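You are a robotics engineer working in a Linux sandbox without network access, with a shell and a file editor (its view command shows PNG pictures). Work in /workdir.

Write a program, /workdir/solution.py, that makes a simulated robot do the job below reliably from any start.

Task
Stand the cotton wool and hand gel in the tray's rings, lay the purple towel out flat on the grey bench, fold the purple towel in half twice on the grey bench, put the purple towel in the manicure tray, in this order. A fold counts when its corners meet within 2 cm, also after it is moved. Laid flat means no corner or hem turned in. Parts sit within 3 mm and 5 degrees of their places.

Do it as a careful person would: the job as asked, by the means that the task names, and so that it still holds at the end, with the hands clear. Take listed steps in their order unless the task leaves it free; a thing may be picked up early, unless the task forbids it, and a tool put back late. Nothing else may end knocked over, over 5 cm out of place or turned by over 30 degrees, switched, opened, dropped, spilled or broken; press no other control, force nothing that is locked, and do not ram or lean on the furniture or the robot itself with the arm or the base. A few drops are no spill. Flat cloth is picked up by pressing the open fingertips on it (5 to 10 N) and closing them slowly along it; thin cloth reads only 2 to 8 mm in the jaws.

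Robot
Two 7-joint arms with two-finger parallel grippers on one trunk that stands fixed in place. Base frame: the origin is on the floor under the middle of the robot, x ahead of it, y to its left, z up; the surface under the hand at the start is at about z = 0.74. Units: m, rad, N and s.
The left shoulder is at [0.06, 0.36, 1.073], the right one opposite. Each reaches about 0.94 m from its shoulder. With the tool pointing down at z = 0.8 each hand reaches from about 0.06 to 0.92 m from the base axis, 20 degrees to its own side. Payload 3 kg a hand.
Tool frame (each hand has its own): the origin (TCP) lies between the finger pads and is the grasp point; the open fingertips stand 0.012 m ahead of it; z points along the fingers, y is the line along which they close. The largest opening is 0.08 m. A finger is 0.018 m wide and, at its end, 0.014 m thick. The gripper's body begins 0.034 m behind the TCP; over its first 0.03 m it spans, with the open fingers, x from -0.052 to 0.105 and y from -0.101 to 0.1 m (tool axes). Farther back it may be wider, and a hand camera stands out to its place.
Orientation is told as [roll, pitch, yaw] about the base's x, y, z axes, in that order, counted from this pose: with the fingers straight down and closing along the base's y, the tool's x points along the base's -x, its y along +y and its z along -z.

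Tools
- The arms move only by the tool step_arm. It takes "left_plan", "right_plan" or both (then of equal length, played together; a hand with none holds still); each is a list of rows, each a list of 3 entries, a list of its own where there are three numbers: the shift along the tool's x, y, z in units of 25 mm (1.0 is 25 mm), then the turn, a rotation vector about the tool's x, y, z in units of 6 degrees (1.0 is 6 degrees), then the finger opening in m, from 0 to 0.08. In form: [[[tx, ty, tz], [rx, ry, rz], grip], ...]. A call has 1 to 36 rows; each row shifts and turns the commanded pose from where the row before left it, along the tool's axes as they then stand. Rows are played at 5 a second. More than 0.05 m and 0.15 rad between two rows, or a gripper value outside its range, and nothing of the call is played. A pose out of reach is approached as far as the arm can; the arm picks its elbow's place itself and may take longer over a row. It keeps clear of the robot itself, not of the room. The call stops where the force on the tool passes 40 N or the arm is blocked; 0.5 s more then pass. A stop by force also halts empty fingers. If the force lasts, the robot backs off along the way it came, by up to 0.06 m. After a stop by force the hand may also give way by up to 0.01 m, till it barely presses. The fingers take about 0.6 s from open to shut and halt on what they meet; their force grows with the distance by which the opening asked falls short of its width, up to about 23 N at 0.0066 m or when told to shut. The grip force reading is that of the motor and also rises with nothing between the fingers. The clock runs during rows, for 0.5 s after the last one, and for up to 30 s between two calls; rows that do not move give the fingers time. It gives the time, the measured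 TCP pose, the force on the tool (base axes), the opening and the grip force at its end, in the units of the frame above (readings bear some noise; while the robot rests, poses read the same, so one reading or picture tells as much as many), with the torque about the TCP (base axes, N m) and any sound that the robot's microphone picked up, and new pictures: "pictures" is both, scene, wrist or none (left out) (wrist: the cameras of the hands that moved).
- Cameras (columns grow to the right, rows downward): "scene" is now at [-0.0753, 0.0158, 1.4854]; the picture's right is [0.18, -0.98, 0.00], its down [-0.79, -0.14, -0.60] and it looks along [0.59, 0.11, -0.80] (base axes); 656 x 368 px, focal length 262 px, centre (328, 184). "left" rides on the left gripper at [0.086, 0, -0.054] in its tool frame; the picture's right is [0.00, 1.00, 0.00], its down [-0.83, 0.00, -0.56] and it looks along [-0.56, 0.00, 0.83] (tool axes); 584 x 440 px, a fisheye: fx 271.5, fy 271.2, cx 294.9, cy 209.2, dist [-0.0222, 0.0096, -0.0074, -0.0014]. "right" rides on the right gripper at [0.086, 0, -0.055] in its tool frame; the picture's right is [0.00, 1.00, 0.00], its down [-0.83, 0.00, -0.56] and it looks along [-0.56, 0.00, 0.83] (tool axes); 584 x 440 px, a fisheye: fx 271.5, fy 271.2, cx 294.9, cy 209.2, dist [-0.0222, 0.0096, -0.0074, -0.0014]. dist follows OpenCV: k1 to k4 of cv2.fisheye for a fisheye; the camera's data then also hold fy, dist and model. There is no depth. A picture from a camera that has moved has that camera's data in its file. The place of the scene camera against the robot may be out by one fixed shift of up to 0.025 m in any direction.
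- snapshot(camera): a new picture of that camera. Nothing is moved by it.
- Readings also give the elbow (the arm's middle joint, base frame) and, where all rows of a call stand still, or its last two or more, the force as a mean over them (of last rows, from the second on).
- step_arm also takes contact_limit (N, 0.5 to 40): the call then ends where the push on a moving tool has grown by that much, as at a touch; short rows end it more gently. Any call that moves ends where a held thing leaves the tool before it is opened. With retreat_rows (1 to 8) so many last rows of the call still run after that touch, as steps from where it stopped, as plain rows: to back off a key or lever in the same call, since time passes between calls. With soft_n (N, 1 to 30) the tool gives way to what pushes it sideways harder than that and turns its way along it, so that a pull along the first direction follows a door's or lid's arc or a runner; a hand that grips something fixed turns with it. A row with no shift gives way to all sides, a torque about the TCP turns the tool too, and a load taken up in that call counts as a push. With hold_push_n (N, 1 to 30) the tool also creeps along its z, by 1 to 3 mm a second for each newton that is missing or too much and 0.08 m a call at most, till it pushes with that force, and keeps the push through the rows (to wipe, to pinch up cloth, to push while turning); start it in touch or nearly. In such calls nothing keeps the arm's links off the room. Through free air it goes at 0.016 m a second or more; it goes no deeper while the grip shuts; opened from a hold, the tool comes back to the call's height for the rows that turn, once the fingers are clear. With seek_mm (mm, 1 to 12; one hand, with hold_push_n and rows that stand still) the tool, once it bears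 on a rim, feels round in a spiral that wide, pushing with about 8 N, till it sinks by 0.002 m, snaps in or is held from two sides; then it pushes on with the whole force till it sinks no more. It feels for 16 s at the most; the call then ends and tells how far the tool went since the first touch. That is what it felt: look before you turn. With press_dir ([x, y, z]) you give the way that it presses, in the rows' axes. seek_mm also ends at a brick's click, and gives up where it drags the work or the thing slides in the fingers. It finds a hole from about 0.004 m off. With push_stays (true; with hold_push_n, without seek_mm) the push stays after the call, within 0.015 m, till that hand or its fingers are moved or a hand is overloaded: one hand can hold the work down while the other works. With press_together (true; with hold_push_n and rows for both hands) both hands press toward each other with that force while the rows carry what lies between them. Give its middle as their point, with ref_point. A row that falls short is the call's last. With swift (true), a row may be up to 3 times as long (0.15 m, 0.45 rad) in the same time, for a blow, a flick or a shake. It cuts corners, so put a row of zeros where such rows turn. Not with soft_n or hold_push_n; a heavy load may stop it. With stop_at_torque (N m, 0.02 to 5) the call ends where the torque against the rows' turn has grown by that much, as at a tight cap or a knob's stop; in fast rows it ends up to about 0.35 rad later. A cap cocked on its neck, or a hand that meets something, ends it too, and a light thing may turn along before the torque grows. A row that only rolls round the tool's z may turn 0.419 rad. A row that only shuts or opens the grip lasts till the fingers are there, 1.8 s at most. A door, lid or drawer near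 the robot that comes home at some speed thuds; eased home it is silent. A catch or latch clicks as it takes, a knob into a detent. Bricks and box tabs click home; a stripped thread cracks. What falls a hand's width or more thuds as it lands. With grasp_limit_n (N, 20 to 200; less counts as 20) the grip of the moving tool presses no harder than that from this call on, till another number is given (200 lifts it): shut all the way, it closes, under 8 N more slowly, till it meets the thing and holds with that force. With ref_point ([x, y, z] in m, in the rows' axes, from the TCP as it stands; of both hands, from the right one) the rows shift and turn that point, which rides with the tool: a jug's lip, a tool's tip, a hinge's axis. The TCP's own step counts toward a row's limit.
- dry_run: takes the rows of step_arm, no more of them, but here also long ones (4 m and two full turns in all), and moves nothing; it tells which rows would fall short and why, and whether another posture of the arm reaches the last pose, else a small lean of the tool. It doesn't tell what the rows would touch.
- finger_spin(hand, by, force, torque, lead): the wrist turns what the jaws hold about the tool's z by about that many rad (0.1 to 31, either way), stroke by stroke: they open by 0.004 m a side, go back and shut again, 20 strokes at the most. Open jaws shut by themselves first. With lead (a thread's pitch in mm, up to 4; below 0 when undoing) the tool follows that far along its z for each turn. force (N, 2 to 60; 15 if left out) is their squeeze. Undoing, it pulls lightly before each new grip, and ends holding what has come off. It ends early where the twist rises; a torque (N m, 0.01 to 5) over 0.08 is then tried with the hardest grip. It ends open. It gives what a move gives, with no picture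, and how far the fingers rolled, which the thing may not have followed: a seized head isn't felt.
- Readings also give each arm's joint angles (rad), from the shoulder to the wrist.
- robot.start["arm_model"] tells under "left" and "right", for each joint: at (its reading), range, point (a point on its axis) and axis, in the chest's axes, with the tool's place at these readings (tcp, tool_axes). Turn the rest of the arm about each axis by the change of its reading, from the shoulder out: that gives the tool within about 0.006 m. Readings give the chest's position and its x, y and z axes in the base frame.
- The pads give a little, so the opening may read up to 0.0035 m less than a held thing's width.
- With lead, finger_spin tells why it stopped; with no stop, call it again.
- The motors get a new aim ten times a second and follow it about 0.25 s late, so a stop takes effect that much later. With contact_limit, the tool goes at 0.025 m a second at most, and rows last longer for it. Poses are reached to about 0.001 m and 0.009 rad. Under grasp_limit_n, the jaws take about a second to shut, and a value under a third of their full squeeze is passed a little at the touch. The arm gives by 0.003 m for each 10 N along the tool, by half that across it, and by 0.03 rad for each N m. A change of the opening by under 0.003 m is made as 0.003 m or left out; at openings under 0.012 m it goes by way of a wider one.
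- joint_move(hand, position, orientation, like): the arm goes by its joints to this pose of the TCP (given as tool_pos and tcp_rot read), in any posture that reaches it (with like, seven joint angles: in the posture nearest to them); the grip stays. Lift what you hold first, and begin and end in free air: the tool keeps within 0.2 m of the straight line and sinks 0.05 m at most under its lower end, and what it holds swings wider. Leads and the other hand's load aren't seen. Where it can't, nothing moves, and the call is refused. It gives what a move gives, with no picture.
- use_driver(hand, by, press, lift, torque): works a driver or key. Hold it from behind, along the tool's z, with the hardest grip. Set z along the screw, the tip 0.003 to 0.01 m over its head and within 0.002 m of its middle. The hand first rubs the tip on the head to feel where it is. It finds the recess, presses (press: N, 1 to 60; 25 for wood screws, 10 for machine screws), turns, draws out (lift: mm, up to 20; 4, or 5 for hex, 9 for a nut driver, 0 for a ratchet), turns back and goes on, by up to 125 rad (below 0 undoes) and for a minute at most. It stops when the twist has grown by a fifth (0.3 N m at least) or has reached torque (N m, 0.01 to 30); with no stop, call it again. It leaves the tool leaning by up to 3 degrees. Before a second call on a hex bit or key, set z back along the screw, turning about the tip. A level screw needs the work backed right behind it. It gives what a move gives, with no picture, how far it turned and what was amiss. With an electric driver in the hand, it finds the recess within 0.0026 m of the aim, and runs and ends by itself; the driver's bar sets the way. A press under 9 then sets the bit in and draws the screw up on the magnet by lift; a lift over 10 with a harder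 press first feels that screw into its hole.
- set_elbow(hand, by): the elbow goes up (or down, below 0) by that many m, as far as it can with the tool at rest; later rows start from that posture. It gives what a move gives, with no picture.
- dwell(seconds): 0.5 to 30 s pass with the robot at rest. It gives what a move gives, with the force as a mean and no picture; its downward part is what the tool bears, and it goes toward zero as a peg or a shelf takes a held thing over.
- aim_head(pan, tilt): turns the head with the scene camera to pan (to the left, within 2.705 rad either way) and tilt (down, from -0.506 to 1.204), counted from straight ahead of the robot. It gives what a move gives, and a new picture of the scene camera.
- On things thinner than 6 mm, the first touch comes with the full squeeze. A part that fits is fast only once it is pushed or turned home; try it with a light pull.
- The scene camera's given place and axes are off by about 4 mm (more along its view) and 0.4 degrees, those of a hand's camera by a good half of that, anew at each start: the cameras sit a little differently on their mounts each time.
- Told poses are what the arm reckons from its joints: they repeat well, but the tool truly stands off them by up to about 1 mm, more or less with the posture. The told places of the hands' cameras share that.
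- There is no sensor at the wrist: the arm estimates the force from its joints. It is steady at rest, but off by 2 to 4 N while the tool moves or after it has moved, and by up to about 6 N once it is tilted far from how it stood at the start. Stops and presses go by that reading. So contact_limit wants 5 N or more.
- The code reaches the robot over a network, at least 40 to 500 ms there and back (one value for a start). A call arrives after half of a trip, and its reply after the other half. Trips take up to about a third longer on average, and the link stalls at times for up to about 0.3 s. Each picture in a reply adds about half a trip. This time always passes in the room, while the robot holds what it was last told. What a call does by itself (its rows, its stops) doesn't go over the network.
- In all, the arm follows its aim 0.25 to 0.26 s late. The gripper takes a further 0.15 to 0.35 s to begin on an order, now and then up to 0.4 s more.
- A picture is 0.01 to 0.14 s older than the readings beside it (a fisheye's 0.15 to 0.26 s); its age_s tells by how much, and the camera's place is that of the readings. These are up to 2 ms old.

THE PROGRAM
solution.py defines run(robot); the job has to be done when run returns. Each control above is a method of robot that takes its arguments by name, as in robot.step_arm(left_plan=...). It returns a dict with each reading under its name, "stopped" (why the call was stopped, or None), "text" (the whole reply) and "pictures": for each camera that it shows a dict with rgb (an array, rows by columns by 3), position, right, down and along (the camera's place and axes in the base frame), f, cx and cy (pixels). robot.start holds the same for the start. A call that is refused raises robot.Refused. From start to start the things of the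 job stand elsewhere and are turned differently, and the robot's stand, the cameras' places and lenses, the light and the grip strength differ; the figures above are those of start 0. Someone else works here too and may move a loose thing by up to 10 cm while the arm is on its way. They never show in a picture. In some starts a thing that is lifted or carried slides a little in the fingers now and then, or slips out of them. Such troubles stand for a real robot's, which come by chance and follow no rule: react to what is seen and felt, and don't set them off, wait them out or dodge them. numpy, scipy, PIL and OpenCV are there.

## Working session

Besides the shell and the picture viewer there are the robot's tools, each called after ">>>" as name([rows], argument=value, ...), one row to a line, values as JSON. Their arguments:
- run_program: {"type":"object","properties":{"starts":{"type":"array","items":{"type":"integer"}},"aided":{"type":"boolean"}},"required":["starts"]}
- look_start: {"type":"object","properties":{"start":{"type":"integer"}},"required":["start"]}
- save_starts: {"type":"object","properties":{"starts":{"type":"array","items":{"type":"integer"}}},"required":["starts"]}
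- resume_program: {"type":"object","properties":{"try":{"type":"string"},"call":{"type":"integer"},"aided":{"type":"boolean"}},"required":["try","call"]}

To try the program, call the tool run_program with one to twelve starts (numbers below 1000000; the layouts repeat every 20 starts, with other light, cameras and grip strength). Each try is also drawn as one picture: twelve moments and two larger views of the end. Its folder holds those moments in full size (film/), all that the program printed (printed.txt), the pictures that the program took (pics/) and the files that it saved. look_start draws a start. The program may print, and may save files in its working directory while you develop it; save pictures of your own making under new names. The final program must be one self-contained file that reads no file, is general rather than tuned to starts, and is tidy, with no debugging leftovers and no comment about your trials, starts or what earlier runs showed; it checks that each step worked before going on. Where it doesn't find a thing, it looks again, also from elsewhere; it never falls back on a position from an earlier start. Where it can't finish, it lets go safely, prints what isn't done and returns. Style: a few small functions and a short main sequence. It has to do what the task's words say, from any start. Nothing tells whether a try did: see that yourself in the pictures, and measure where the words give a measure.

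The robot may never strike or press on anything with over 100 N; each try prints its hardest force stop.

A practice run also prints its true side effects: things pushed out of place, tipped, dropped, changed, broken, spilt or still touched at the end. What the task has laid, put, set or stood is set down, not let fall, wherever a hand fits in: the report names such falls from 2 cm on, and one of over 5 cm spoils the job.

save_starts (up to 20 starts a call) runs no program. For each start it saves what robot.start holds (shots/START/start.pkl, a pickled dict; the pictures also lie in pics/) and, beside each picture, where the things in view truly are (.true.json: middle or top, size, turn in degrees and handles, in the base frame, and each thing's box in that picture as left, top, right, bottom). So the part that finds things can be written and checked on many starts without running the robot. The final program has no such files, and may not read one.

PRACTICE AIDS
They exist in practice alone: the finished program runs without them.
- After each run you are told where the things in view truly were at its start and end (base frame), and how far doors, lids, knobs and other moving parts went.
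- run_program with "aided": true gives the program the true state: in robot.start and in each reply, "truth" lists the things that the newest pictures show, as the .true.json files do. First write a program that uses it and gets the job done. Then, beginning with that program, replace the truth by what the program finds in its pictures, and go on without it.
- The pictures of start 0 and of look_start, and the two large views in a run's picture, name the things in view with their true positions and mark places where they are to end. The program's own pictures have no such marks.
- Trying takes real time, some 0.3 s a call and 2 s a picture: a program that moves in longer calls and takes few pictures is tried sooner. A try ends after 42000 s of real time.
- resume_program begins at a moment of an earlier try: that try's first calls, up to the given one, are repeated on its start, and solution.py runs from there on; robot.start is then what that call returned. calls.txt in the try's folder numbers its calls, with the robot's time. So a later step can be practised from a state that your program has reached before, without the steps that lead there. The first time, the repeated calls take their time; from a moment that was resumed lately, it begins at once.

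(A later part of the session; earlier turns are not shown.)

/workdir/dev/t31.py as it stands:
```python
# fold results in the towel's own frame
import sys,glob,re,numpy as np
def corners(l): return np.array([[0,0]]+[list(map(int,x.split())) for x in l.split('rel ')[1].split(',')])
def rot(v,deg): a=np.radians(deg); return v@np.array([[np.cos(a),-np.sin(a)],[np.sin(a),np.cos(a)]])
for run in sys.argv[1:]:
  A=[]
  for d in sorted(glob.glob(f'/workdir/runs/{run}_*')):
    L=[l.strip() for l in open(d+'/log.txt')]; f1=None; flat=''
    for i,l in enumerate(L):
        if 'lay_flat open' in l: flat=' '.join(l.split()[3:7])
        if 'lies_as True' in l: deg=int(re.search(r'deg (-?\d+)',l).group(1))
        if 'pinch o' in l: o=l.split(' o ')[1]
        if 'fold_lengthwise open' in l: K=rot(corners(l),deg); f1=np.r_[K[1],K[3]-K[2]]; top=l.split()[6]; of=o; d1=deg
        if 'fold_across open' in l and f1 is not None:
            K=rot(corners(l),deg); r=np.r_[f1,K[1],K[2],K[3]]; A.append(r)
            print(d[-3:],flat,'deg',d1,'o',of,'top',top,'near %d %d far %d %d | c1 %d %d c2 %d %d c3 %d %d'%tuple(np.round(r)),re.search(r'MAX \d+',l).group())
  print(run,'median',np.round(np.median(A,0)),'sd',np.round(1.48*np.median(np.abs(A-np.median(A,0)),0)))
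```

>>> run_program(starts=[220,221,222,223,224,225,226,227,236,237,238,239], aided=true)

```text
start 220: the program ran to its end; ended at 132 s after 47 calls; force stops 0; side effects: none; picture: runs/029_start220/film.png
truly, at the start (base frame, m): manicure tray middle [0.489, 0.246, 0.75], turned -5.0 degrees; cotton wool jar middle [0.528, 0.494, 0.774], turned -118.0 degrees; hand gel bottle middle [0.43, 0.487, 0.784], turned -101.0 degrees; purple towel middle [0.497, -0.038, 0.761], its own corners [[0.565, -0.018, 0.743], [0.523, 0.059, 0.743], [0.428, 0.068, 0.744], [0.375, -0.159, 0.754]], 31% lying open; grey bench top [0.647, -0.31, 0.74], turned 90.0 degrees; manicure tray top [0.532, 0.242, 0.744], turned 175.0 degrees; black powder jar middle [0.546, -0.39, 0.761], turned -90.0 degrees; yellow powder jar middle [0.611, -0.39, 0.761], turned -90.0 degrees; green lacquer bottle middle [0.676, -0.39, 0.774], turned -90.0 degrees; purple powder jar middle [0.546, -0.455, 0.761], turned -90.0 degrees; beige powder jar middle [0.611, -0.455, 0.761], turned -90.0 degrees; red lacquer bottle middle [0.741, -0.39, 0.774], turned -90.0 degrees; orange lacquer bottle middle [0.676, -0.455, 0.774], turned -90.0 degrees
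truly, at the end (base frame, m): manicure tray middle [0.489, 0.246, 0.75], turned -5.0 degrees; cotton wool jar middle [0.528, 0.494, 0.774], turned -118.0 degrees; hand gel bottle middle [0.43, 0.487, 0.784], turned -101.0 degrees; purple towel middle [0.529, 0.251, 0.756], its own corners [[0.582, 0.137, 0.761], [0.591, 0.15, 0.767], [0.592, 0.145, 0.747], [0.59, 0.144, 0.759]], 26% lying open; grey bench top [0.647, -0.31, 0.74], turned 90.0 degrees; manicure tray top [0.532, 0.242, 0.744], turned 175.0 degrees; purple powder jar middle [0.546, -0.455, 0.761], turned -90.0 degrees; black powder jar middle [0.546, -0.39, 0.761], turned -90.0 degrees; beige powder jar middle [0.611, -0.455, 0.761], turned -90.0 degrees; stepped side middle [0.639, -0.519, 0.801], turned -90.0 degrees; yellow powder jar middle [0.611, -0.39, 0.761], turned -90.0 degrees; stepped side middle [0.639, -0.571, 0.801], turned -90.0 degrees; slotted block middle [0.639, -0.545, 0.748], turned -90.0 degrees; orange lacquer bottle middle [0.676, -0.455, 0.774], turned -90.0 degrees; silver glitter pot middle [0.551, -0.665, 0.753], turned -90.0 degrees; green lacquer bottle middle [0.676, -0.39, 0.774], turned -90.0 degrees

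start 221: the program ran to its end; ended at 126 s after 46 calls; force stops 0; side effects: none; picture: runs/029_start221/film.png
truly, at the start (base frame, m): manicure tray middle [0.558, 0.272, 0.75], turned -90.0 degrees; cotton wool jar middle [0.533, 0.51, 0.774], turned -100.0 degrees; hand gel bottle middle [0.43, 0.478, 0.784], turned -105.0 degrees; purple towel middle [0.51, -0.133, 0.76], its own corners [[0.564, -0.098, 0.743], [0.498, -0.03, 0.743], [0.402, -0.053, 0.745], [0.455, -0.313, 0.753]], 35% lying open; grey bench top [0.647, -0.31, 0.74], turned 90.0 degrees; manicure tray top [0.559, 0.228, 0.744], turned 90.0 degrees; black powder jar middle [0.546, -0.39, 0.761], turned -90.0 degrees; yellow powder jar middle [0.611, -0.39, 0.761], turned -90.0 degrees; green lacquer bottle middle [0.676, -0.39, 0.774], turned -90.0 degrees; purple powder jar middle [0.546, -0.455, 0.761], turned -90.0 degrees; beige powder jar middle [0.611, -0.455, 0.761], turned -90.0 degrees; red lacquer bottle middle [0.741, -0.39, 0.774], turned -90.0 degrees; orange lacquer bottle middle [0.676, -0.455, 0.774], turned -90.0 degrees; blue lacquer bottle middle [0.741, -0.455, 0.774], turned -90.0 degrees; stepped side middle [0.639, -0.519, 0.801], turned -90.0 degrees
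truly, at the end (base frame, m): manicure tray middle [0.558, 0.272, 0.75], turned -90.0 degrees; cotton wool jar middle [0.533, 0.51, 0.774], turned -100.0 degrees; hand gel bottle middle [0.43, 0.478, 0.784], turned -105.0 degrees; purple towel middle [0.542, 0.236, 0.758], its own corners [[0.643, 0.306, 0.762], [0.634, 0.308, 0.768], [0.631, 0.304, 0.747], [0.636, 0.306, 0.756]], 23% lying open; grey bench top [0.647, -0.31, 0.74], turned 90.0 degrees; manicure tray top [0.559, 0.228, 0.744], turned 90.0 degrees; purple powder jar middle [0.546, -0.455, 0.761], turned -90.0 degrees; black powder jar middle [0.546, -0.39, 0.761], turned -90.0 degrees; beige powder jar middle [0.611, -0.455, 0.761], turned -90.0 degrees; stepped side middle [0.639, -0.519, 0.801], turned -90.0 degrees; yellow powder jar middle [0.611, -0.39, 0.761], turned -90.0 degrees; stepped side middle [0.639, -0.571, 0.801], turned -90.0 degrees; slotted block middle [0.639, -0.545, 0.748], turned -90.0 degrees; orange lacquer bottle middle [0.676, -0.455, 0.774], turned -90.0 degrees; silver glitter pot middle [0.551, -0.665, 0.753], turned -90.0 degrees; green lacquer bottle middle [0.676, -0.39, 0.774], turned -90.0 degrees

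start 222: the program ran to its end; ended at 133 s after 47 calls; force stops 0; side effects: none; picture: runs/029_start222/film.png
truly, at the start (base frame, m): manicure tray middle [0.559, 0.149, 0.75], turned -6.0 degrees; cotton wool jar middle [0.524, 0.376, 0.774], turned -89.0 degrees; hand gel bottle middle [0.403, 0.398, 0.784], turned -96.0 degrees; purple towel middle [0.475, -0.217, 0.762], its own corners [[0.537, -0.193, 0.743], [0.488, -0.113, 0.743], [0.378, -0.127, 0.752], [0.401, -0.388, 0.753]], 33% lying open; grey bench top [0.647, -0.41, 0.74], turned 90.0 degrees; manicure tray top [0.602, 0.144, 0.744], turned 174.0 degrees; black powder jar middle [0.546, -0.49, 0.761], turned -90.0 degrees; yellow powder jar middle [0.611, -0.49, 0.761], turned -90.0 degrees; green lacquer bottle middle [0.676, -0.49, 0.774], turned -90.0 degrees; purple powder jar middle [0.546, -0.555, 0.761], turned -90.0 degrees; beige powder jar middle [0.611, -0.555, 0.761], turned -90.0 degrees; red lacquer bottle middle [0.741, -0.49, 0.774], turned -90.0 degrees; orange lacquer bottle middle [0.676, -0.555, 0.774], turned -90.0 degrees
truly, at the end (base frame, m): manicure tray middle [0.559, 0.149, 0.75], turned -6.0 degrees; cotton wool jar middle [0.524, 0.376, 0.774], turned -89.0 degrees; hand gel bottle middle [0.403, 0.398, 0.784], turned -96.0 degrees; purple towel middle [0.601, 0.148, 0.756], its own corners [[0.659, 0.035, 0.76], [0.659, 0.047, 0.766], [0.663, 0.041, 0.747], [0.66, 0.042, 0.754]], 26% lying open; grey bench top [0.647, -0.41, 0.74], turned 90.0 degrees; manicure tray top [0.602, 0.144, 0.744], turned 174.0 degrees; black powder jar middle [0.546, -0.49, 0.761], turned -90.0 degrees; purple powder jar middle [0.546, -0.555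, 0.761], turned -90.0 degrees; yellow powder jar middle [0.611, -0.49, 0.761], turned -90.0 degrees; beige powder jar middle [0.611, -0.555, 0.761], turned -90.0 degrees; green lacquer bottle middle [0.676, -0.49, 0.774], turned -90.0 degrees; stepped side middle [0.639, -0.619, 0.801], turned -90.0 degrees; orange lacquer bottle middle [0.676, -0.555, 0.774], turned -90.0 degrees; stepped side middle [0.639, -0.671, 0.801], turned -90.0 degrees; slotted block middle [0.639, -0.645, 0.748], turned -90.0 degrees; red lacquer bottle middle [0.741, -0.49, 0.774], turned -90.0 degrees

start 223: the program ran to its end; ended at 165 s after 54 calls; force stops 0; side effects: none; picture: runs/029_start223/film.png
truly, at the start (base frame, m): manicure tray middle [0.504, 0.308, 0.75], turned -96.0 degrees; cotton wool jar middle [0.5, 0.556, 0.774], turned -74.0 degrees; hand gel bottle middle [0.411, 0.505, 0.784], turned -104.0 degrees; purple towel middle [0.499, -0.025, 0.761], its own corners [[0.56, 0.004, 0.743], [0.517, 0.081, 0.743], [0.413, 0.075, 0.745], [0.415, -0.188, 0.753]], 33% lying open; grey bench top [0.647, -0.26, 0.74], turned 90.0 degrees; manicure tray top [0.5, 0.265, 0.744], turned 84.0 degrees; green lacquer bottle middle [0.676, -0.34, 0.774], turned -90.0 degrees; red lacquer bottle middle [0.741, -0.34, 0.774], turned -90.0 degrees; yellow powder jar middle [0.611, -0.34, 0.761], turned -90.0 degrees; black powder jar middle [0.546, -0.34, 0.761], turned -90.0 degrees; orange lacquer bottle middle [0.676, -0.405, 0.774], turned -90.0 degrees; blue lacquer bottle middle [0.741, -0.405, 0.774], turned -90.0 degrees; beige powder jar middle [0.611, -0.405, 0.761], turned -90.0 degrees
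truly, at the end (base frame, m): manicure tray middle [0.504, 0.308, 0.75], turned -96.0 degrees; cotton wool jar middle [0.5, 0.556, 0.774], turned -74.0 degrees; hand gel bottle middle [0.411, 0.505, 0.784], turned -104.0 degrees; purple towel middle [0.512, 0.268, 0.757], its own corners [[0.625, 0.323, 0.762], [0.613, 0.327, 0.766], [0.621, 0.325, 0.747], [0.621, 0.322, 0.756]], 26% lying open; grey bench top [0.647, -0.26, 0.74], turned 90.0 degrees; manicure tray top [0.5, 0.265, 0.744], turned 84.0 degrees; purple powder jar middle [0.546, -0.405, 0.761], turned -90.0 degrees; stepped side middle [0.639, -0.469, 0.801], turned -90.0 degrees; stepped side middle [0.639, -0.521, 0.801], turned -90.0 degrees; beige powder jar middle [0.611, -0.405, 0.761], turned -90.0 degrees; black powder jar middle [0.546, -0.34, 0.761], turned -90.0 degrees; silver glitter pot middle [0.551, -0.615, 0.753], turned -90.0 degrees; slotted block middle [0.639, -0.495, 0.748], turned -90.0 degrees; yellow powder jar middle [0.611, -0.34, 0.761], turned -90.0 degrees; orange lacquer bottle middle [0.676, -0.405, 0.774], turned -90.0 degrees; gold glitter pot middle [0.551, -0.685, 0.753], turned -90.0 degrees

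start 224: the program ran to its end; ended at 154 s after 54 calls; force stops 0; side effects: none; picture: runs/029_start224/film.png
truly, at the start (base frame, m): manicure tray middle [0.477, 0.251, 0.75], turned -93.0 degrees; cotton wool jar middle [0.539, 0.506, 0.774], turned -76.0 degrees; hand gel bottle middle [0.425, 0.469, 0.784], turned -102.0 degrees; purple towel middle [0.506, -0.052, 0.761], its own corners [[0.56, -0.017, 0.743], [0.492, 0.046, 0.743], [0.395, 0.027, 0.748], [0.457, -0.232, 0.75]], 33% lying open; grey bench top [0.647, -0.31, 0.74], turned 90.0 degrees; manicure tray top [0.475, 0.208, 0.744], turned 87.0 degrees; black powder jar middle [0.546, -0.39, 0.761], turned -90.0 degrees; yellow powder jar middle [0.611, -0.39, 0.761], turned -90.0 degrees; green lacquer bottle middle [0.676, -0.39, 0.774], turned -90.0 degrees; purple powder jar middle [0.546, -0.455, 0.761], turned -90.0 degrees; beige powder jar middle [0.611, -0.455, 0.761], turned -90.0 degrees; red lacquer bottle middle [0.741, -0.39, 0.774], turned -90.0 degrees; orange lacquer bottle middle [0.676, -0.455, 0.774], turned -90.0 degrees; stepped side middle [0.639, -0.519, 0.801], turned -90.0 degrees; blue lacquer bottle middle [0.741, -0.455, 0.774], turned -90.0 degrees
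truly, at the end (base frame, m): manicure tray middle [0.477, 0.251, 0.75], turned -93.0 degrees; cotton wool jar middle [0.539, 0.506, 0.774], turned -76.0 degrees; hand gel bottle middle [0.425, 0.469, 0.784], turned -102.0 degrees; purple towel middle [0.473, 0.214, 0.756], its own corners [[0.584, 0.272, 0.759], [0.571, 0.276, 0.766], [0.574, 0.278, 0.747], [0.576, 0.277, 0.755]], 26% lying open; grey bench top [0.647, -0.31, 0.74], turned 90.0 degrees; manicure tray top [0.475, 0.208, 0.744], turned 87.0 degrees; purple powder jar middle [0.546, -0.455, 0.761], turned -90.0 degrees; black powder jar middle [0.546, -0.39, 0.761], turned -90.0 degrees; beige powder jar middle [0.611, -0.455, 0.761], turned -90.0 degrees; stepped side middle [0.639, -0.519, 0.801], turned -90.0 degrees; yellow powder jar middle [0.611, -0.39, 0.761], turned -90.0 degrees; stepped side middle [0.639, -0.571, 0.801], turned -90.0 degrees; slotted block middle [0.639, -0.545, 0.748], turned -90.0 degrees; orange lacquer bottle middle [0.676, -0.455, 0.774], turned -90.0 degrees; silver glitter pot middle [0.551, -0.665, 0.753], turned -90.0 degrees; green lacquer bottle middle [0.676, -0.39, 0.774], turned -90.0 degrees

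start 225: the program ran to its end; ended at 128 s after 47 calls; force stops 0; side effects: none; picture: runs/029_start225/film.png
truly, at the start (base frame, m): manicure tray middle [0.454, 0.253, 0.75], turned -174.0 degrees; cotton wool jar middle [0.509, 0.51, 0.774], turned -90.0 degrees; hand gel bottle middle [0.419, 0.483, 0.784], turned -100.0 degrees; purple towel middle [0.456, -0.128, 0.76], its own corners [[0.514, -0.091, 0.743], [0.459, -0.02, 0.743], [0.356, -0.043, 0.744], [0.396, -0.303, 0.752]], 34% lying open; grey bench top [0.647, -0.31, 0.74], turned 90.0 degrees; manicure tray top [0.41, 0.248, 0.744], turned 6.0 degrees; black powder jar middle [0.546, -0.39, 0.761], turned -90.0 degrees; yellow powder jar middle [0.611, -0.39, 0.761], turned -90.0 degrees; green lacquer bottle middle [0.676, -0.39, 0.774], turned -90.0 degrees; purple powder jar middle [0.546, -0.455, 0.761], turned -90.0 degrees; beige powder jar middle [0.611, -0.455, 0.761], turned -90.0 degrees; red lacquer bottle middle [0.741, -0.39, 0.774], turned -90.0 degrees
truly, at the end (base frame, m): manicure tray middle [0.454, 0.253, 0.75], turned -174.0 degrees; cotton wool jar middle [0.509, 0.51, 0.774], turned -90.0 degrees; hand gel bottle middle [0.419, 0.483, 0.784], turned -100.0 degrees; purple towel middle [0.407, 0.271, 0.758], its own corners [[0.48, 0.169, 0.759], [0.481, 0.18, 0.765], [0.479, 0.177, 0.747], [0.48, 0.177, 0.754]], 24% lying open; grey bench top [0.647, -0.31, 0.74], turned 90.0 degrees; manicure tray top [0.41, 0.248, 0.744], turned 6.0 degrees; purple powder jar middle [0.546, -0.455, 0.761], turned -90.0 degrees; black powder jar middle [0.546, -0.39, 0.761], turned -90.0 degrees; beige powder jar middle [0.611, -0.455, 0.761],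 turned -90.0 degrees; stepped side middle [0.639, -0.519, 0.801], turned -90.0 degrees; yellow powder jar middle [0.611, -0.39, 0.761], turned -90.0 degrees; stepped side middle [0.639, -0.571, 0.801], turned -90.0 degrees; slotted block middle [0.639, -0.545, 0.748], turned -90.0 degrees; orange lacquer bottle middle [0.676, -0.455, 0.774], turned -90.0 degrees; silver glitter pot middle [0.551, -0.665, 0.753], turned -90.0 degrees; green lacquer bottle middle [0.676, -0.39, 0.774], turned -90.0 degrees

start 226: the program ran to its end; ended at 128 s after 46 calls; force stops 0; side effects: none; picture: runs/029_start226/film.png
truly, at the start (base frame, m): manicure tray middle [0.557, 0.162, 0.75], turned -89.0 degrees; cotton wool jar middle [0.534, 0.401, 0.774], turned -88.0 degrees; hand gel bottle middle [0.409, 0.373, 0.784], turned -86.0 degrees; purple towel middle [0.527, -0.268, 0.761], its own corners [[0.584, -0.23, 0.743], [0.516, -0.168, 0.743], [0.412, -0.191, 0.761], [0.474, -0.444, 0.753]], 33% lying open; grey bench top [0.647, -0.41, 0.74], turned 90.0 degrees; manicure tray top [0.557, 0.119, 0.744], turned 91.0 degrees; black powder jar middle [0.546, -0.49, 0.761], turned -90.0 degrees; yellow powder jar middle [0.611, -0.49, 0.761], turned -90.0 degrees; purple powder jar middle [0.546, -0.555, 0.761], turned -90.0 degrees; green lacquer bottle middle [0.676, -0.49, 0.774], turned -90.0 degrees; beige powder jar middle [0.611, -0.555, 0.761], turned -90.0 degrees
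truly, at the end (base frame, m): manicure tray middle [0.557, 0.162, 0.75], turned -89.0 degrees; cotton wool jar middle [0.534, 0.401, 0.774], turned -88.0 degrees; hand gel bottle middle [0.409, 0.373, 0.784], turned -86.0 degrees; purple towel middle [0.554, 0.12, 0.756], its own corners [[0.66, 0.185, 0.759], [0.645, 0.197, 0.765], [0.654, 0.192, 0.747], [0.654, 0.189, 0.756]], 27% lying open; grey bench top [0.647, -0.41, 0.74], turned 90.0 degrees; manicure tray top [0.557, 0.119, 0.744], turned 91.0 degrees; black powder jar middle [0.546, -0.49, 0.761], turned -90.0 degrees; purple powder jar middle [0.546, -0.555, 0.761], turned -90.0 degrees; yellow powder jar middle [0.611, -0.49, 0.761], turned -90.0 degrees; beige powder jar middle [0.611, -0.555, 0.761], turned -90.0 degrees; green lacquer bottle middle [0.676, -0.49, 0.774], turned -90.0 degrees; stepped side middle [0.639, -0.619, 0.801], turned -90.0 degrees; orange lacquer bottle middle [0.676, -0.555, 0.774], turned -90.0 degrees; stepped side middle [0.639, -0.671, 0.801], turned -90.0 degrees; slotted block middle [0.639, -0.645, 0.748], turned -90.0 degrees; red lacquer bottle middle [0.741, -0.49, 0.774], turned -90.0 degrees

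start 227: the program ran to its end; ended at 122 s after 46 calls; force stops 0; side effects: none; picture: runs/029_start227/film.png
truly, at the start (base frame, m): manicure tray middle [0.534, 0.255, 0.75], turned -101.0 degrees; cotton wool jar middle [0.536, 0.497, 0.774], turned -87.0 degrees; hand gel bottle middle [0.429, 0.493, 0.784], turned -103.0 degrees; purple towel middle [0.536, -0.093, 0.761], its own corners [[0.589, -0.059, 0.743], [0.521, 0.012, 0.743], [0.431, -0.01, 0.744], [0.477, -0.269, 0.753]], 36% lying open; grey bench top [0.647, -0.31, 0.74], turned 90.0 degrees; manicure tray top [0.526, 0.212, 0.744], turned 79.0 degrees; black powder jar middle [0.546, -0.39, 0.761], turned -90.0 degrees; yellow powder jar middle [0.611, -0.39, 0.761], turned -90.0 degrees; purple powder jar middle [0.546, -0.455, 0.761], turned -90.0 degrees; green lacquer bottle middle [0.676, -0.39, 0.774], turned -90.0 degrees; beige powder jar middle [0.611, -0.455, 0.761], turned -90.0 degrees; orange lacquer bottle middle [0.676, -0.455, 0.774], turned -90.0 degrees; red lacquer bottle middle [0.741, -0.39, 0.774], turned -90.0 degrees
truly, at the end (base frame, m): manicure tray middle [0.534, 0.255, 0.75], turned -101.0 degrees; cotton wool jar middle [0.536, 0.497, 0.774], turned -87.0 degrees; hand gel bottle middle [0.429, 0.493, 0.784], turned -103.0 degrees; purple towel middle [0.525, 0.211, 0.756], its own corners [[0.644, 0.252, 0.758], [0.633, 0.258, 0.765], [0.639, 0.255, 0.747], [0.64, 0.254, 0.753]], 26% lying open; grey bench top [0.647, -0.31, 0.74], turned 90.0 degrees; manicure tray top [0.526, 0.212, 0.744], turned 79.0 degrees; purple powder jar middle [0.546, -0.455, 0.761], turned -90.0 degrees; black powder jar middle [0.546, -0.39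, 0.761], turned -90.0 degrees; beige powder jar middle [0.611, -0.455, 0.761], turned -90.0 degrees; stepped side middle [0.639, -0.519, 0.801], turned -90.0 degrees; yellow powder jar middle [0.611, -0.39, 0.761], turned -90.0 degrees; stepped side middle [0.639, -0.571, 0.801], turned -90.0 degrees; slotted block middle [0.639, -0.545, 0.748], turned -90.0 degrees; orange lacquer bottle middle [0.676, -0.455, 0.774], turned -90.0 degrees; silver glitter pot middle [0.551, -0.665, 0.753], turned -90.0 degrees; green lacquer bottle middle [0.676, -0.39, 0.774], turned -90.0 degrees

start 236: the program ran to its end; ended at 133 s after 46 calls; force stops 0; side effects: none; picture: runs/029_start236/film.png
truly, at the start (base frame, m): manicure tray middle [0.485, 0.267, 0.75], turned -90.0 degrees; cotton wool jar middle [0.492, 0.48, 0.774], turned -97.0 degrees; hand gel bottle middle [0.402, 0.473, 0.784], turned -60.0 degrees; purple towel middle [0.519, -0.044, 0.761], its own corners [[0.586, -0.026, 0.743], [0.543, 0.05, 0.743], [0.462, 0.066, 0.744], [0.396, -0.163, 0.754]], 31% lying open; grey bench top [0.647, -0.31, 0.74], turned 90.0 degrees; manicure tray top [0.485, 0.224, 0.744], turned 90.0 degrees; green lacquer bottle middle [0.676, -0.39, 0.774], turned -90.0 degrees; red lacquer bottle middle [0.741, -0.39, 0.774], turned -90.0 degrees; yellow powder jar middle [0.611, -0.39, 0.761], turned -90.0 degrees; black powder jar middle [0.546, -0.39, 0.761], turned -90.0 degrees; orange lacquer bottle middle [0.676, -0.455, 0.774], turned -90.0 degrees; blue lacquer bottle middle [0.741, -0.455, 0.774], turned -90.0 degrees; beige powder jar middle [0.611, -0.455, 0.761], turned -90.0 degrees
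truly, at the end (base frame, m): manicure tray middle [0.485, 0.267, 0.75], turned -90.0 degrees; cotton wool jar middle [0.492, 0.48, 0.774], turned -97.0 degrees; hand gel bottle middle [0.402, 0.473, 0.784], turned -60.0 degrees; purple towel middle [0.483, 0.226, 0.756], its own corners [[0.59, 0.297, 0.759], [0.576, 0.297, 0.765], [0.584, 0.293, 0.747], [0.585, 0.294, 0.753]], 26% lying open; grey bench top [0.647, -0.31, 0.74], turned 90.0 degrees; manicure tray top [0.485, 0.224, 0.744], turned 90.0 degrees; purple powder jar middle [0.546, -0.455, 0.761], turned -90.0 degrees; black powder jar middle [0.546, -0.39, 0.761], turned -90.0 degrees; beige powder jar middle [0.611, -0.455, 0.761], turned -90.0 degrees; stepped side middle [0.639, -0.519, 0.801], turned -90.0 degrees; yellow powder jar middle [0.611, -0.39, 0.761], turned -90.0 degrees; stepped side middle [0.639, -0.571, 0.801], turned -90.0 degrees; slotted block middle [0.639, -0.545, 0.748], turned -90.0 degrees; orange lacquer bottle middle [0.676, -0.455, 0.774], turned -90.0 degrees; silver glitter pot middle [0.551, -0.665, 0.753], turned -90.0 degrees; green lacquer bottle middle [0.676, -0.39, 0.774], turned -90.0 degrees

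start 237: the program ran to its end; ended at 133 s after 46 calls; force stops 0; side effects: none; picture: runs/029_start237/film.png
truly, at the start (base frame, m): manicure tray middle [0.476, 0.2, 0.75], turned 90.0 degrees; cotton wool jar middle [0.506, 0.421, 0.774], turned -83.0 degrees; hand gel bottle middle [0.409, 0.426, 0.784], turned -74.0 degrees; purple towel middle [0.472, -0.139, 0.763], its own corners [[0.535, -0.122, 0.743], [0.491, -0.036, 0.743], [0.377, -0.043, 0.744], [0.372, -0.295, 0.753]], 34% lying open; grey bench top [0.647, -0.36, 0.74], turned 90.0 degrees; manicure tray top [0.477, 0.244, 0.744], turned -90.0 degrees; black powder jar middle [0.546, -0.44, 0.761], turned -90.0 degrees; yellow powder jar middle [0.611, -0.44, 0.761], turned -90.0 degrees; green lacquer bottle middle [0.676, -0.44, 0.774], turned -90.0 degrees; purple powder jar middle [0.546, -0.505, 0.761], turned -90.0 degrees; beige powder jar middle [0.611, -0.505, 0.761], turned -90.0 degrees; red lacquer bottle middle [0.741, -0.44, 0.774], turned -90.0 degrees; orange lacquer bottle middle [0.676, -0.505, 0.774], turned -90.0 degrees; blue lacquer bottle middle [0.741, -0.505, 0.774], turned -90.0 degrees; stepped side middle [0.639, -0.569, 0.801], turned -90.0 degrees; slotted block middle [0.639, -0.595, 0.748], turned -90.0 degrees
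truly, at the end (base frame, m): manicure tray middle [0.476, 0.2, 0.75], turned 90.0 degrees; cotton wool jar middle [0.506, 0.421, 0.774], turned -83.0 degrees; hand gel bottle middle [0.409, 0.426, 0.784], turned -74.0 degrees; purple towel middle [0.46, 0.246, 0.759], its own corners [[0.571, 0.304, 0.759], [0.559, 0.306, 0.766], [0.565, 0.303, 0.747], [0.567, 0.299, 0.754]], 24% lying open; grey bench top [0.647, -0.36, 0.74], turned 90.0 degrees; manicure tray top [0.477, 0.244, 0.744], turned -90.0 degrees; purple powder jar middle [0.546, -0.505, 0.761], turned -90.0 degrees; black powder jar middle [0.546, -0.44, 0.761], turned -90.0 degrees; beige powder jar middle [0.611, -0.505, 0.761], turned -90.0 degrees; yellow powder jar middle [0.611, -0.44, 0.761], turned -90.0 degrees; stepped side middle [0.639, -0.569, 0.801], turned -90.0 degrees; orange lacquer bottle middle [0.676, -0.505, 0.774], turned -90.0 degrees; green lacquer bottle middle [0.676, -0.44, 0.774], turned -90.0 degrees; stepped side middle [0.639, -0.621, 0.801], turned -90.0 degrees; slotted block middle [0.639, -0.595, 0.748], turned -90.0 degrees; silver glitter pot middle [0.551, -0.715, 0.753], turned -90.0 degrees

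start 238: the program ran to its end; ended at 131 s after 46 calls; force stops 0; side effects: none; picture: runs/029_start238/film.png
truly, at the start (base frame, m): manicure tray middle [0.509, 0.267, 0.75], turned -95.0 degrees; cotton wool jar middle [0.51, 0.498, 0.774], turned -68.0 degrees; hand gel bottle middle [0.417, 0.498, 0.784], turned -95.0 degrees; purple towel middle [0.515, -0.134, 0.761], its own corners [[0.563, -0.097, 0.743], [0.503, -0.029, 0.743], [0.405, -0.058, 0.745], [0.472, -0.313, 0.753]], 34% lying open; grey bench top [0.647, -0.31, 0.74], turned 90.0 degrees; manicure tray top [0.505, 0.224, 0.744], turned 85.0 degrees; yellow powder jar middle [0.611, -0.39, 0.761], turned -90.0 degrees; green lacquer bottle middle [0.676, -0.39, 0.774], turned -90.0 degrees; black powder jar middle [0.546, -0.39, 0.761], turned -90.0 degrees; red lacquer bottle middle [0.741, -0.39, 0.774], turned -90.0 degrees; beige powder jar middle [0.611, -0.455, 0.761], turned -90.0 degrees; orange lacquer bottle middle [0.676, -0.455, 0.774], turned -90.0 degrees; purple powder jar middle [0.546, -0.455, 0.761], turned -90.0 degrees; blue lacquer bottle middle [0.741, -0.455, 0.774], turned -90.0 degrees; stepped side middle [0.639, -0.519, 0.801], turned -90.0 degrees
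truly, at the end (base frame, m): manicure tray middle [0.509, 0.267, 0.75], turned -95.0 degrees; cotton wool jar middle [0.51, 0.498, 0.774], turned -68.0 degrees; hand gel bottle middle [0.417, 0.498, 0.784], turned -95.0 degrees; purple towel middle [0.501, 0.225, 0.756], its own corners [[0.619, 0.276, 0.757], [0.606, 0.283, 0.765], [0.61, 0.278, 0.747], [0.609, 0.279, 0.754]], 26% lying open; grey bench top [0.647, -0.31, 0.74], turned 90.0 degrees; manicure tray top [0.505, 0.224, 0.744], turned 85.0 degrees; purple powder jar middle [0.546, -0.455, 0.761], turned -90.0 degrees; black powder jar middle [0.546, -0.39, 0.761], turned -90.0 degrees; beige powder jar middle [0.611, -0.455, 0.761], turned -90.0 degrees; stepped side middle [0.639, -0.519, 0.801], turned -90.0 degrees; yellow powder jar middle [0.611, -0.39, 0.761], turned -90.0 degrees; stepped side middle [0.639, -0.571, 0.801], turned -90.0 degrees; slotted block middle [0.639, -0.545, 0.748], turned -90.0 degrees; orange lacquer bottle middle [0.676, -0.455, 0.774], turned -90.0 degrees; silver glitter pot middle [0.551, -0.665, 0.753], turned -90.0 degrees; green lacquer bottle middle [0.676, -0.39, 0.774], turned -90.0 degrees

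start 239: the program ran to its end; ended at 160 s after 56 calls; force stops 0; side effects: none; picture: runs/029_start239/film.png
truly, at the start (base frame, m): manicure tray middle [0.481, 0.247, 0.75], turned -81.0 degrees; cotton wool jar middle [0.516, 0.472, 0.774], turned -99.0 degrees; hand gel bottle middle [0.404, 0.452, 0.784], turned -84.0 degrees; purple towel middle [0.507, -0.15, 0.762], its own corners [[0.567, -0.121, 0.743], [0.514, -0.049, 0.743], [0.406, -0.062, 0.745], [0.43, -0.32, 0.752]], 35% lying open; grey bench top [0.647, -0.31, 0.74], turned 90.0 degrees; manicure tray top [0.487, 0.204, 0.744], turned 99.0 degrees; black powder jar middle [0.546, -0.39, 0.761], turned -90.0 degrees; yellow powder jar middle [0.611, -0.39, 0.761], turned -90.0 degrees; green lacquer bottle middle [0.676, -0.39, 0.774], turned -90.0 degrees; red lacquer bottle middle [0.741, -0.39, 0.774], turned -90.0 degrees; purple powder jar middle [0.546, -0.455, 0.761], turned -90.0 degrees; beige powder jar middle [0.611, -0.455, 0.761], turned -90.0 degrees; orange lacquer bottle middle [0.676, -0.455, 0.774], turned -90.0 degrees; blue lacquer bottle middle [0.741, -0.455, 0.774], turned -90.0 degrees; stepped side middle [0.639, -0.519, 0.801], turned -90.0 degrees; slotted block middle [0.639, -0.545, 0.748], turned -90.0 degrees
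truly, at the end (base frame, m): manicure tray middle [0.481, 0.247, 0.75], turned -81.0 degrees; cotton wool jar middle [0.516, 0.472, 0.774], turned -99.0 degrees; hand gel bottle middle [0.404, 0.452, 0.784], turned -84.0 degrees; purple towel middle [0.493, 0.2, 0.756], its own corners [[0.597, 0.268, 0.76], [0.58, 0.282, 0.764], [0.593, 0.271, 0.747], [0.59, 0.267, 0.755]], 27% lying open; grey bench top [0.647, -0.31, 0.74], turned 90.0 degrees; manicure tray top [0.487, 0.204, 0.744], turned 99.0 degrees; purple powder jar middle [0.546, -0.455, 0.761], turned -90.0 degrees; black powder jar middle [0.546, -0.39, 0.761], turned -90.0 degrees; beige powder jar middle [0.611, -0.455, 0.761], turned -90.0 degrees; stepped side middle [0.639, -0.519, 0.801], turned -90.0 degrees; yellow powder jar middle [0.611, -0.39, 0.761], turned -90.0 degrees; stepped side middle [0.639, -0.571, 0.801], turned -90.0 degrees; slotted block middle [0.639, -0.545, 0.748], turned -90.0 degrees; orange lacquer bottle middle [0.676, -0.455, 0.774], turned -90.0 degrees; silver glitter pot middle [0.551, -0.665, 0.753], turned -90.0 degrees; green lacquer bottle middle [0.676, -0.39, 0.774], turned -90.0 degrees
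```

```bash
cd /workdir; grep -H "TRIAL\|SETBACK\|STOP\|REACH" runs/029_*/log.txt | sed 's/runs.029_start//; s/.log.txt://; s/TRIAL//' | cut -c1-200; python3 dev/t31.py 029; grep -H "lies_as False" runs/029_*/log.txt | cut -c10-140; for d in runs/029_*; do grep look_at_stack $d/log.txt | tail -1 | sed 's/.*size//'; done | tr '\n' ';'
```

```text
220 m28 z760 s10 o19.3 f13 22 27 a 0 7 -6 c -2 -10 -2 M 15 > a 0 7 -7 c -1 -8 -2 M 15 > a 1 10 -2 c -2 -9 -2 M 13 > a 1 9 -5 c -2 -9 -1 M 15
221 m34 z759 s10 o23.0 f12 16 25 a 2 5 -9 c -1 0 3 M 14 > a 2 5 -10 c 0 0 2 M 15 > a 3 8 -2 c 1 1 3 M 10 > a 5 12 3 c 2 2 4 M 12
222 m28 z760 s0 o17.9 f12 18 23 a -2 4 -8 c -2 -2 -3 M 12 > a -2 4 -10 c -2 -1 -3 M 14 > a -1 6 -4 c -2 -2 -3 M 9 > a -1 6 -6 c -3 -3 -5 M 11
223  STOP 39 draw_in the held thing left the tool
223  39 draw_in SETBACK stopped in row 6 (left hand): the held thing left the tool; the comman
223 m22 z759 s10 o16.4 f12 18 18 a 5 11 0 c -3 -3 -2 M 11 > a 5 10 -3 c -3 -2 -2 M 12 > a 1 5 -5 c -3 0 1 M 10 > a 0 4 -8 c -3 -2 1 M 12
224  STOP 39 draw_in the held thing left the tool
224  39 draw_in SETBACK stopped in row 4 (left hand): the held thing left the tool; the comman
224 m28 z760 s10 o18.6 f9 16 20 a 3 11 -4 c -1 -4 0 M 15 > a 2 10 -5 c -1 -3 -1 M 15 > a 3 11 -1 c -1 -4 -2 M 12 > a 2 10 -3 c -1 -5 -2 M 13
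225 m34 z759 s10 o18.3 f15 22 26 a 1 10 -4 c 1 0 1 M 14 > a 0 8 -5 c 1 2 0 M 13 > a -1 7 -3 c 1 0 0 M 10 > a 0 8 -3 c 1 0 2 M 11
226 m28 z760 s0 o17.5 f10 15 16 a -2 4 -13 c -2 -6 7 M 21 > a -3 3 -14 c -2 -5 6 M 19 > a 0 6 -8 c -3 -7 6 M 19 > a 0 6 -9 c -3 -7 5 M 19
227 m22 z759 s10 o17.5 f13 18 24 a 2 5 -7 c -1 -2 0 M 12 > a 2 6 -8 c -1 -2 -1 M 13 > a 2 6 -4 c -2 -2 2 M 10 > a 1 5 -6 c -1 -2 2 M 12
236 m28 z760 s10 o17.9 f12 16 21 a 2 13 0 c 1 5 5 M 13 > a 1 12 -2 c 1 6 4 M 14 > a 0 6 -7 c 1 4 5 M 13 > a 1 6 -8 c 1 4 4 M 14
237 m34 z759 s10 o19.4 f11 16 30 a 3 11 -3 c -5 1 0 M 14 > a 3 10 -6 c -4 2 0 M 16 > a 1 5 -6 c -3 2 2 M 10 > a 2 6 -6 c -4 1 3 M 12
238 m28 z760 s0 o21.0 f10 17 15 a 0 10 -3 c 1 -1 2 M 14 > a 1 11 -3 c 1 0 2 M 14 > a -1 9 -3 c 1 -1 6 M 13 > a -1 9 -4 c 1 -1 5 M 14
239 m22 z759 s10 o22.6 f14 18 19 a -1 10 -6 c -4 -3 10 M 20 > a -2 9 -8 c -4 -3 8 M 20 > a -3 4 -9 c -4 -4 14 M 21 > a -4 4 -11 c -4 -4 13 M 22
220 open 1.00 top 17 deg 0 o 42 42 top 22 near -13 6 far 1 -6 | c1 -12 7 c2 -8 8 c3 -7 6 MAX 13
221 open 1.00 top 16 deg 4 o 35 66 top 24 near -7 -4 far 2 -5 | c1 -12 0 c2 -5 -1 c3 -3 -1 MAX 12
222 open 1.00 top 13 deg -7 o 46 46 top 25 near -10 -3 far -1 -7 | c1 -13 -1 c2 -5 0 c3 -6 -2 MAX 13
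223 open 1.00 top 13 deg -5 o 75 52 top 24 near -13 -2 far 5 -9 | c1 -9 0 c2 -11 3 c3 -7 0 MAX 11
224 open 1.00 top 14 deg 1 o 53 41 top 22 near -9 0 far 3 -7 | c1 -15 1 c2 -12 3 c3 -9 2 MAX 15
225 open 1.00 top 14 deg -4 o 47 68 top 24 near -9 -3 far 0 -5 | c1 -15 -1 c2 -10 -2 c3 -9 0 MAX 15
226 open 1.00 top 13 deg 1 o 61 59 top 21 near -12 5 far -2 -8 | c1 -14 8 c2 -5 5 c3 -7 3 MAX 16
227 open 1.00 top 13 deg -5 o 42 53 top 25 near -12 -5 far 1 -5 | c1 -11 0 c2 -5 2 c3 -3 1 MAX 11
236 open 0.99 top 17 deg 0 o 60 55 top 25 near -8 -6 far 1 -4 | c1 -12 -2 c2 -12 -6 c3 -11 -4 MAX 13
237 open 1.00 top 12 deg -3 o 55 58 top 24 near -11 -6 far 4 -10 | c1 -13 -2 c2 -11 -1 c3 -8 -5 MAX 13
238 open 1.00 top 10 deg -4 o 65 47 top 23 near -10 -3 far -1 -5 | c1 -13 3 c2 -11 1 c3 -10 2 MAX 13
239 open 1.00 top 12 deg -1 o 64 46 top 23 near -13 6 far -2 -11 | c1 -15 11 c2 -10 3 c3 -11 -1 MAX 18
029 median [-10.  -3.   1.  -7. -13.   0. -10.   1.  -7.  -0.] sd [2. 4. 3. 2. 1. 3. 3. 3. 2. 3.]
start239/log.txt:13 40s lies_as False size 413 284 deg -2 blunt 1 6 3 4 err -28 0, -37 -3, 0 -7, 5 -5
 249 146; 231 146; 256 145; 254 149; 255 145; 231 154; 256 149; 256 146; 252 148; 231 152; 253 147; 257 155;
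```

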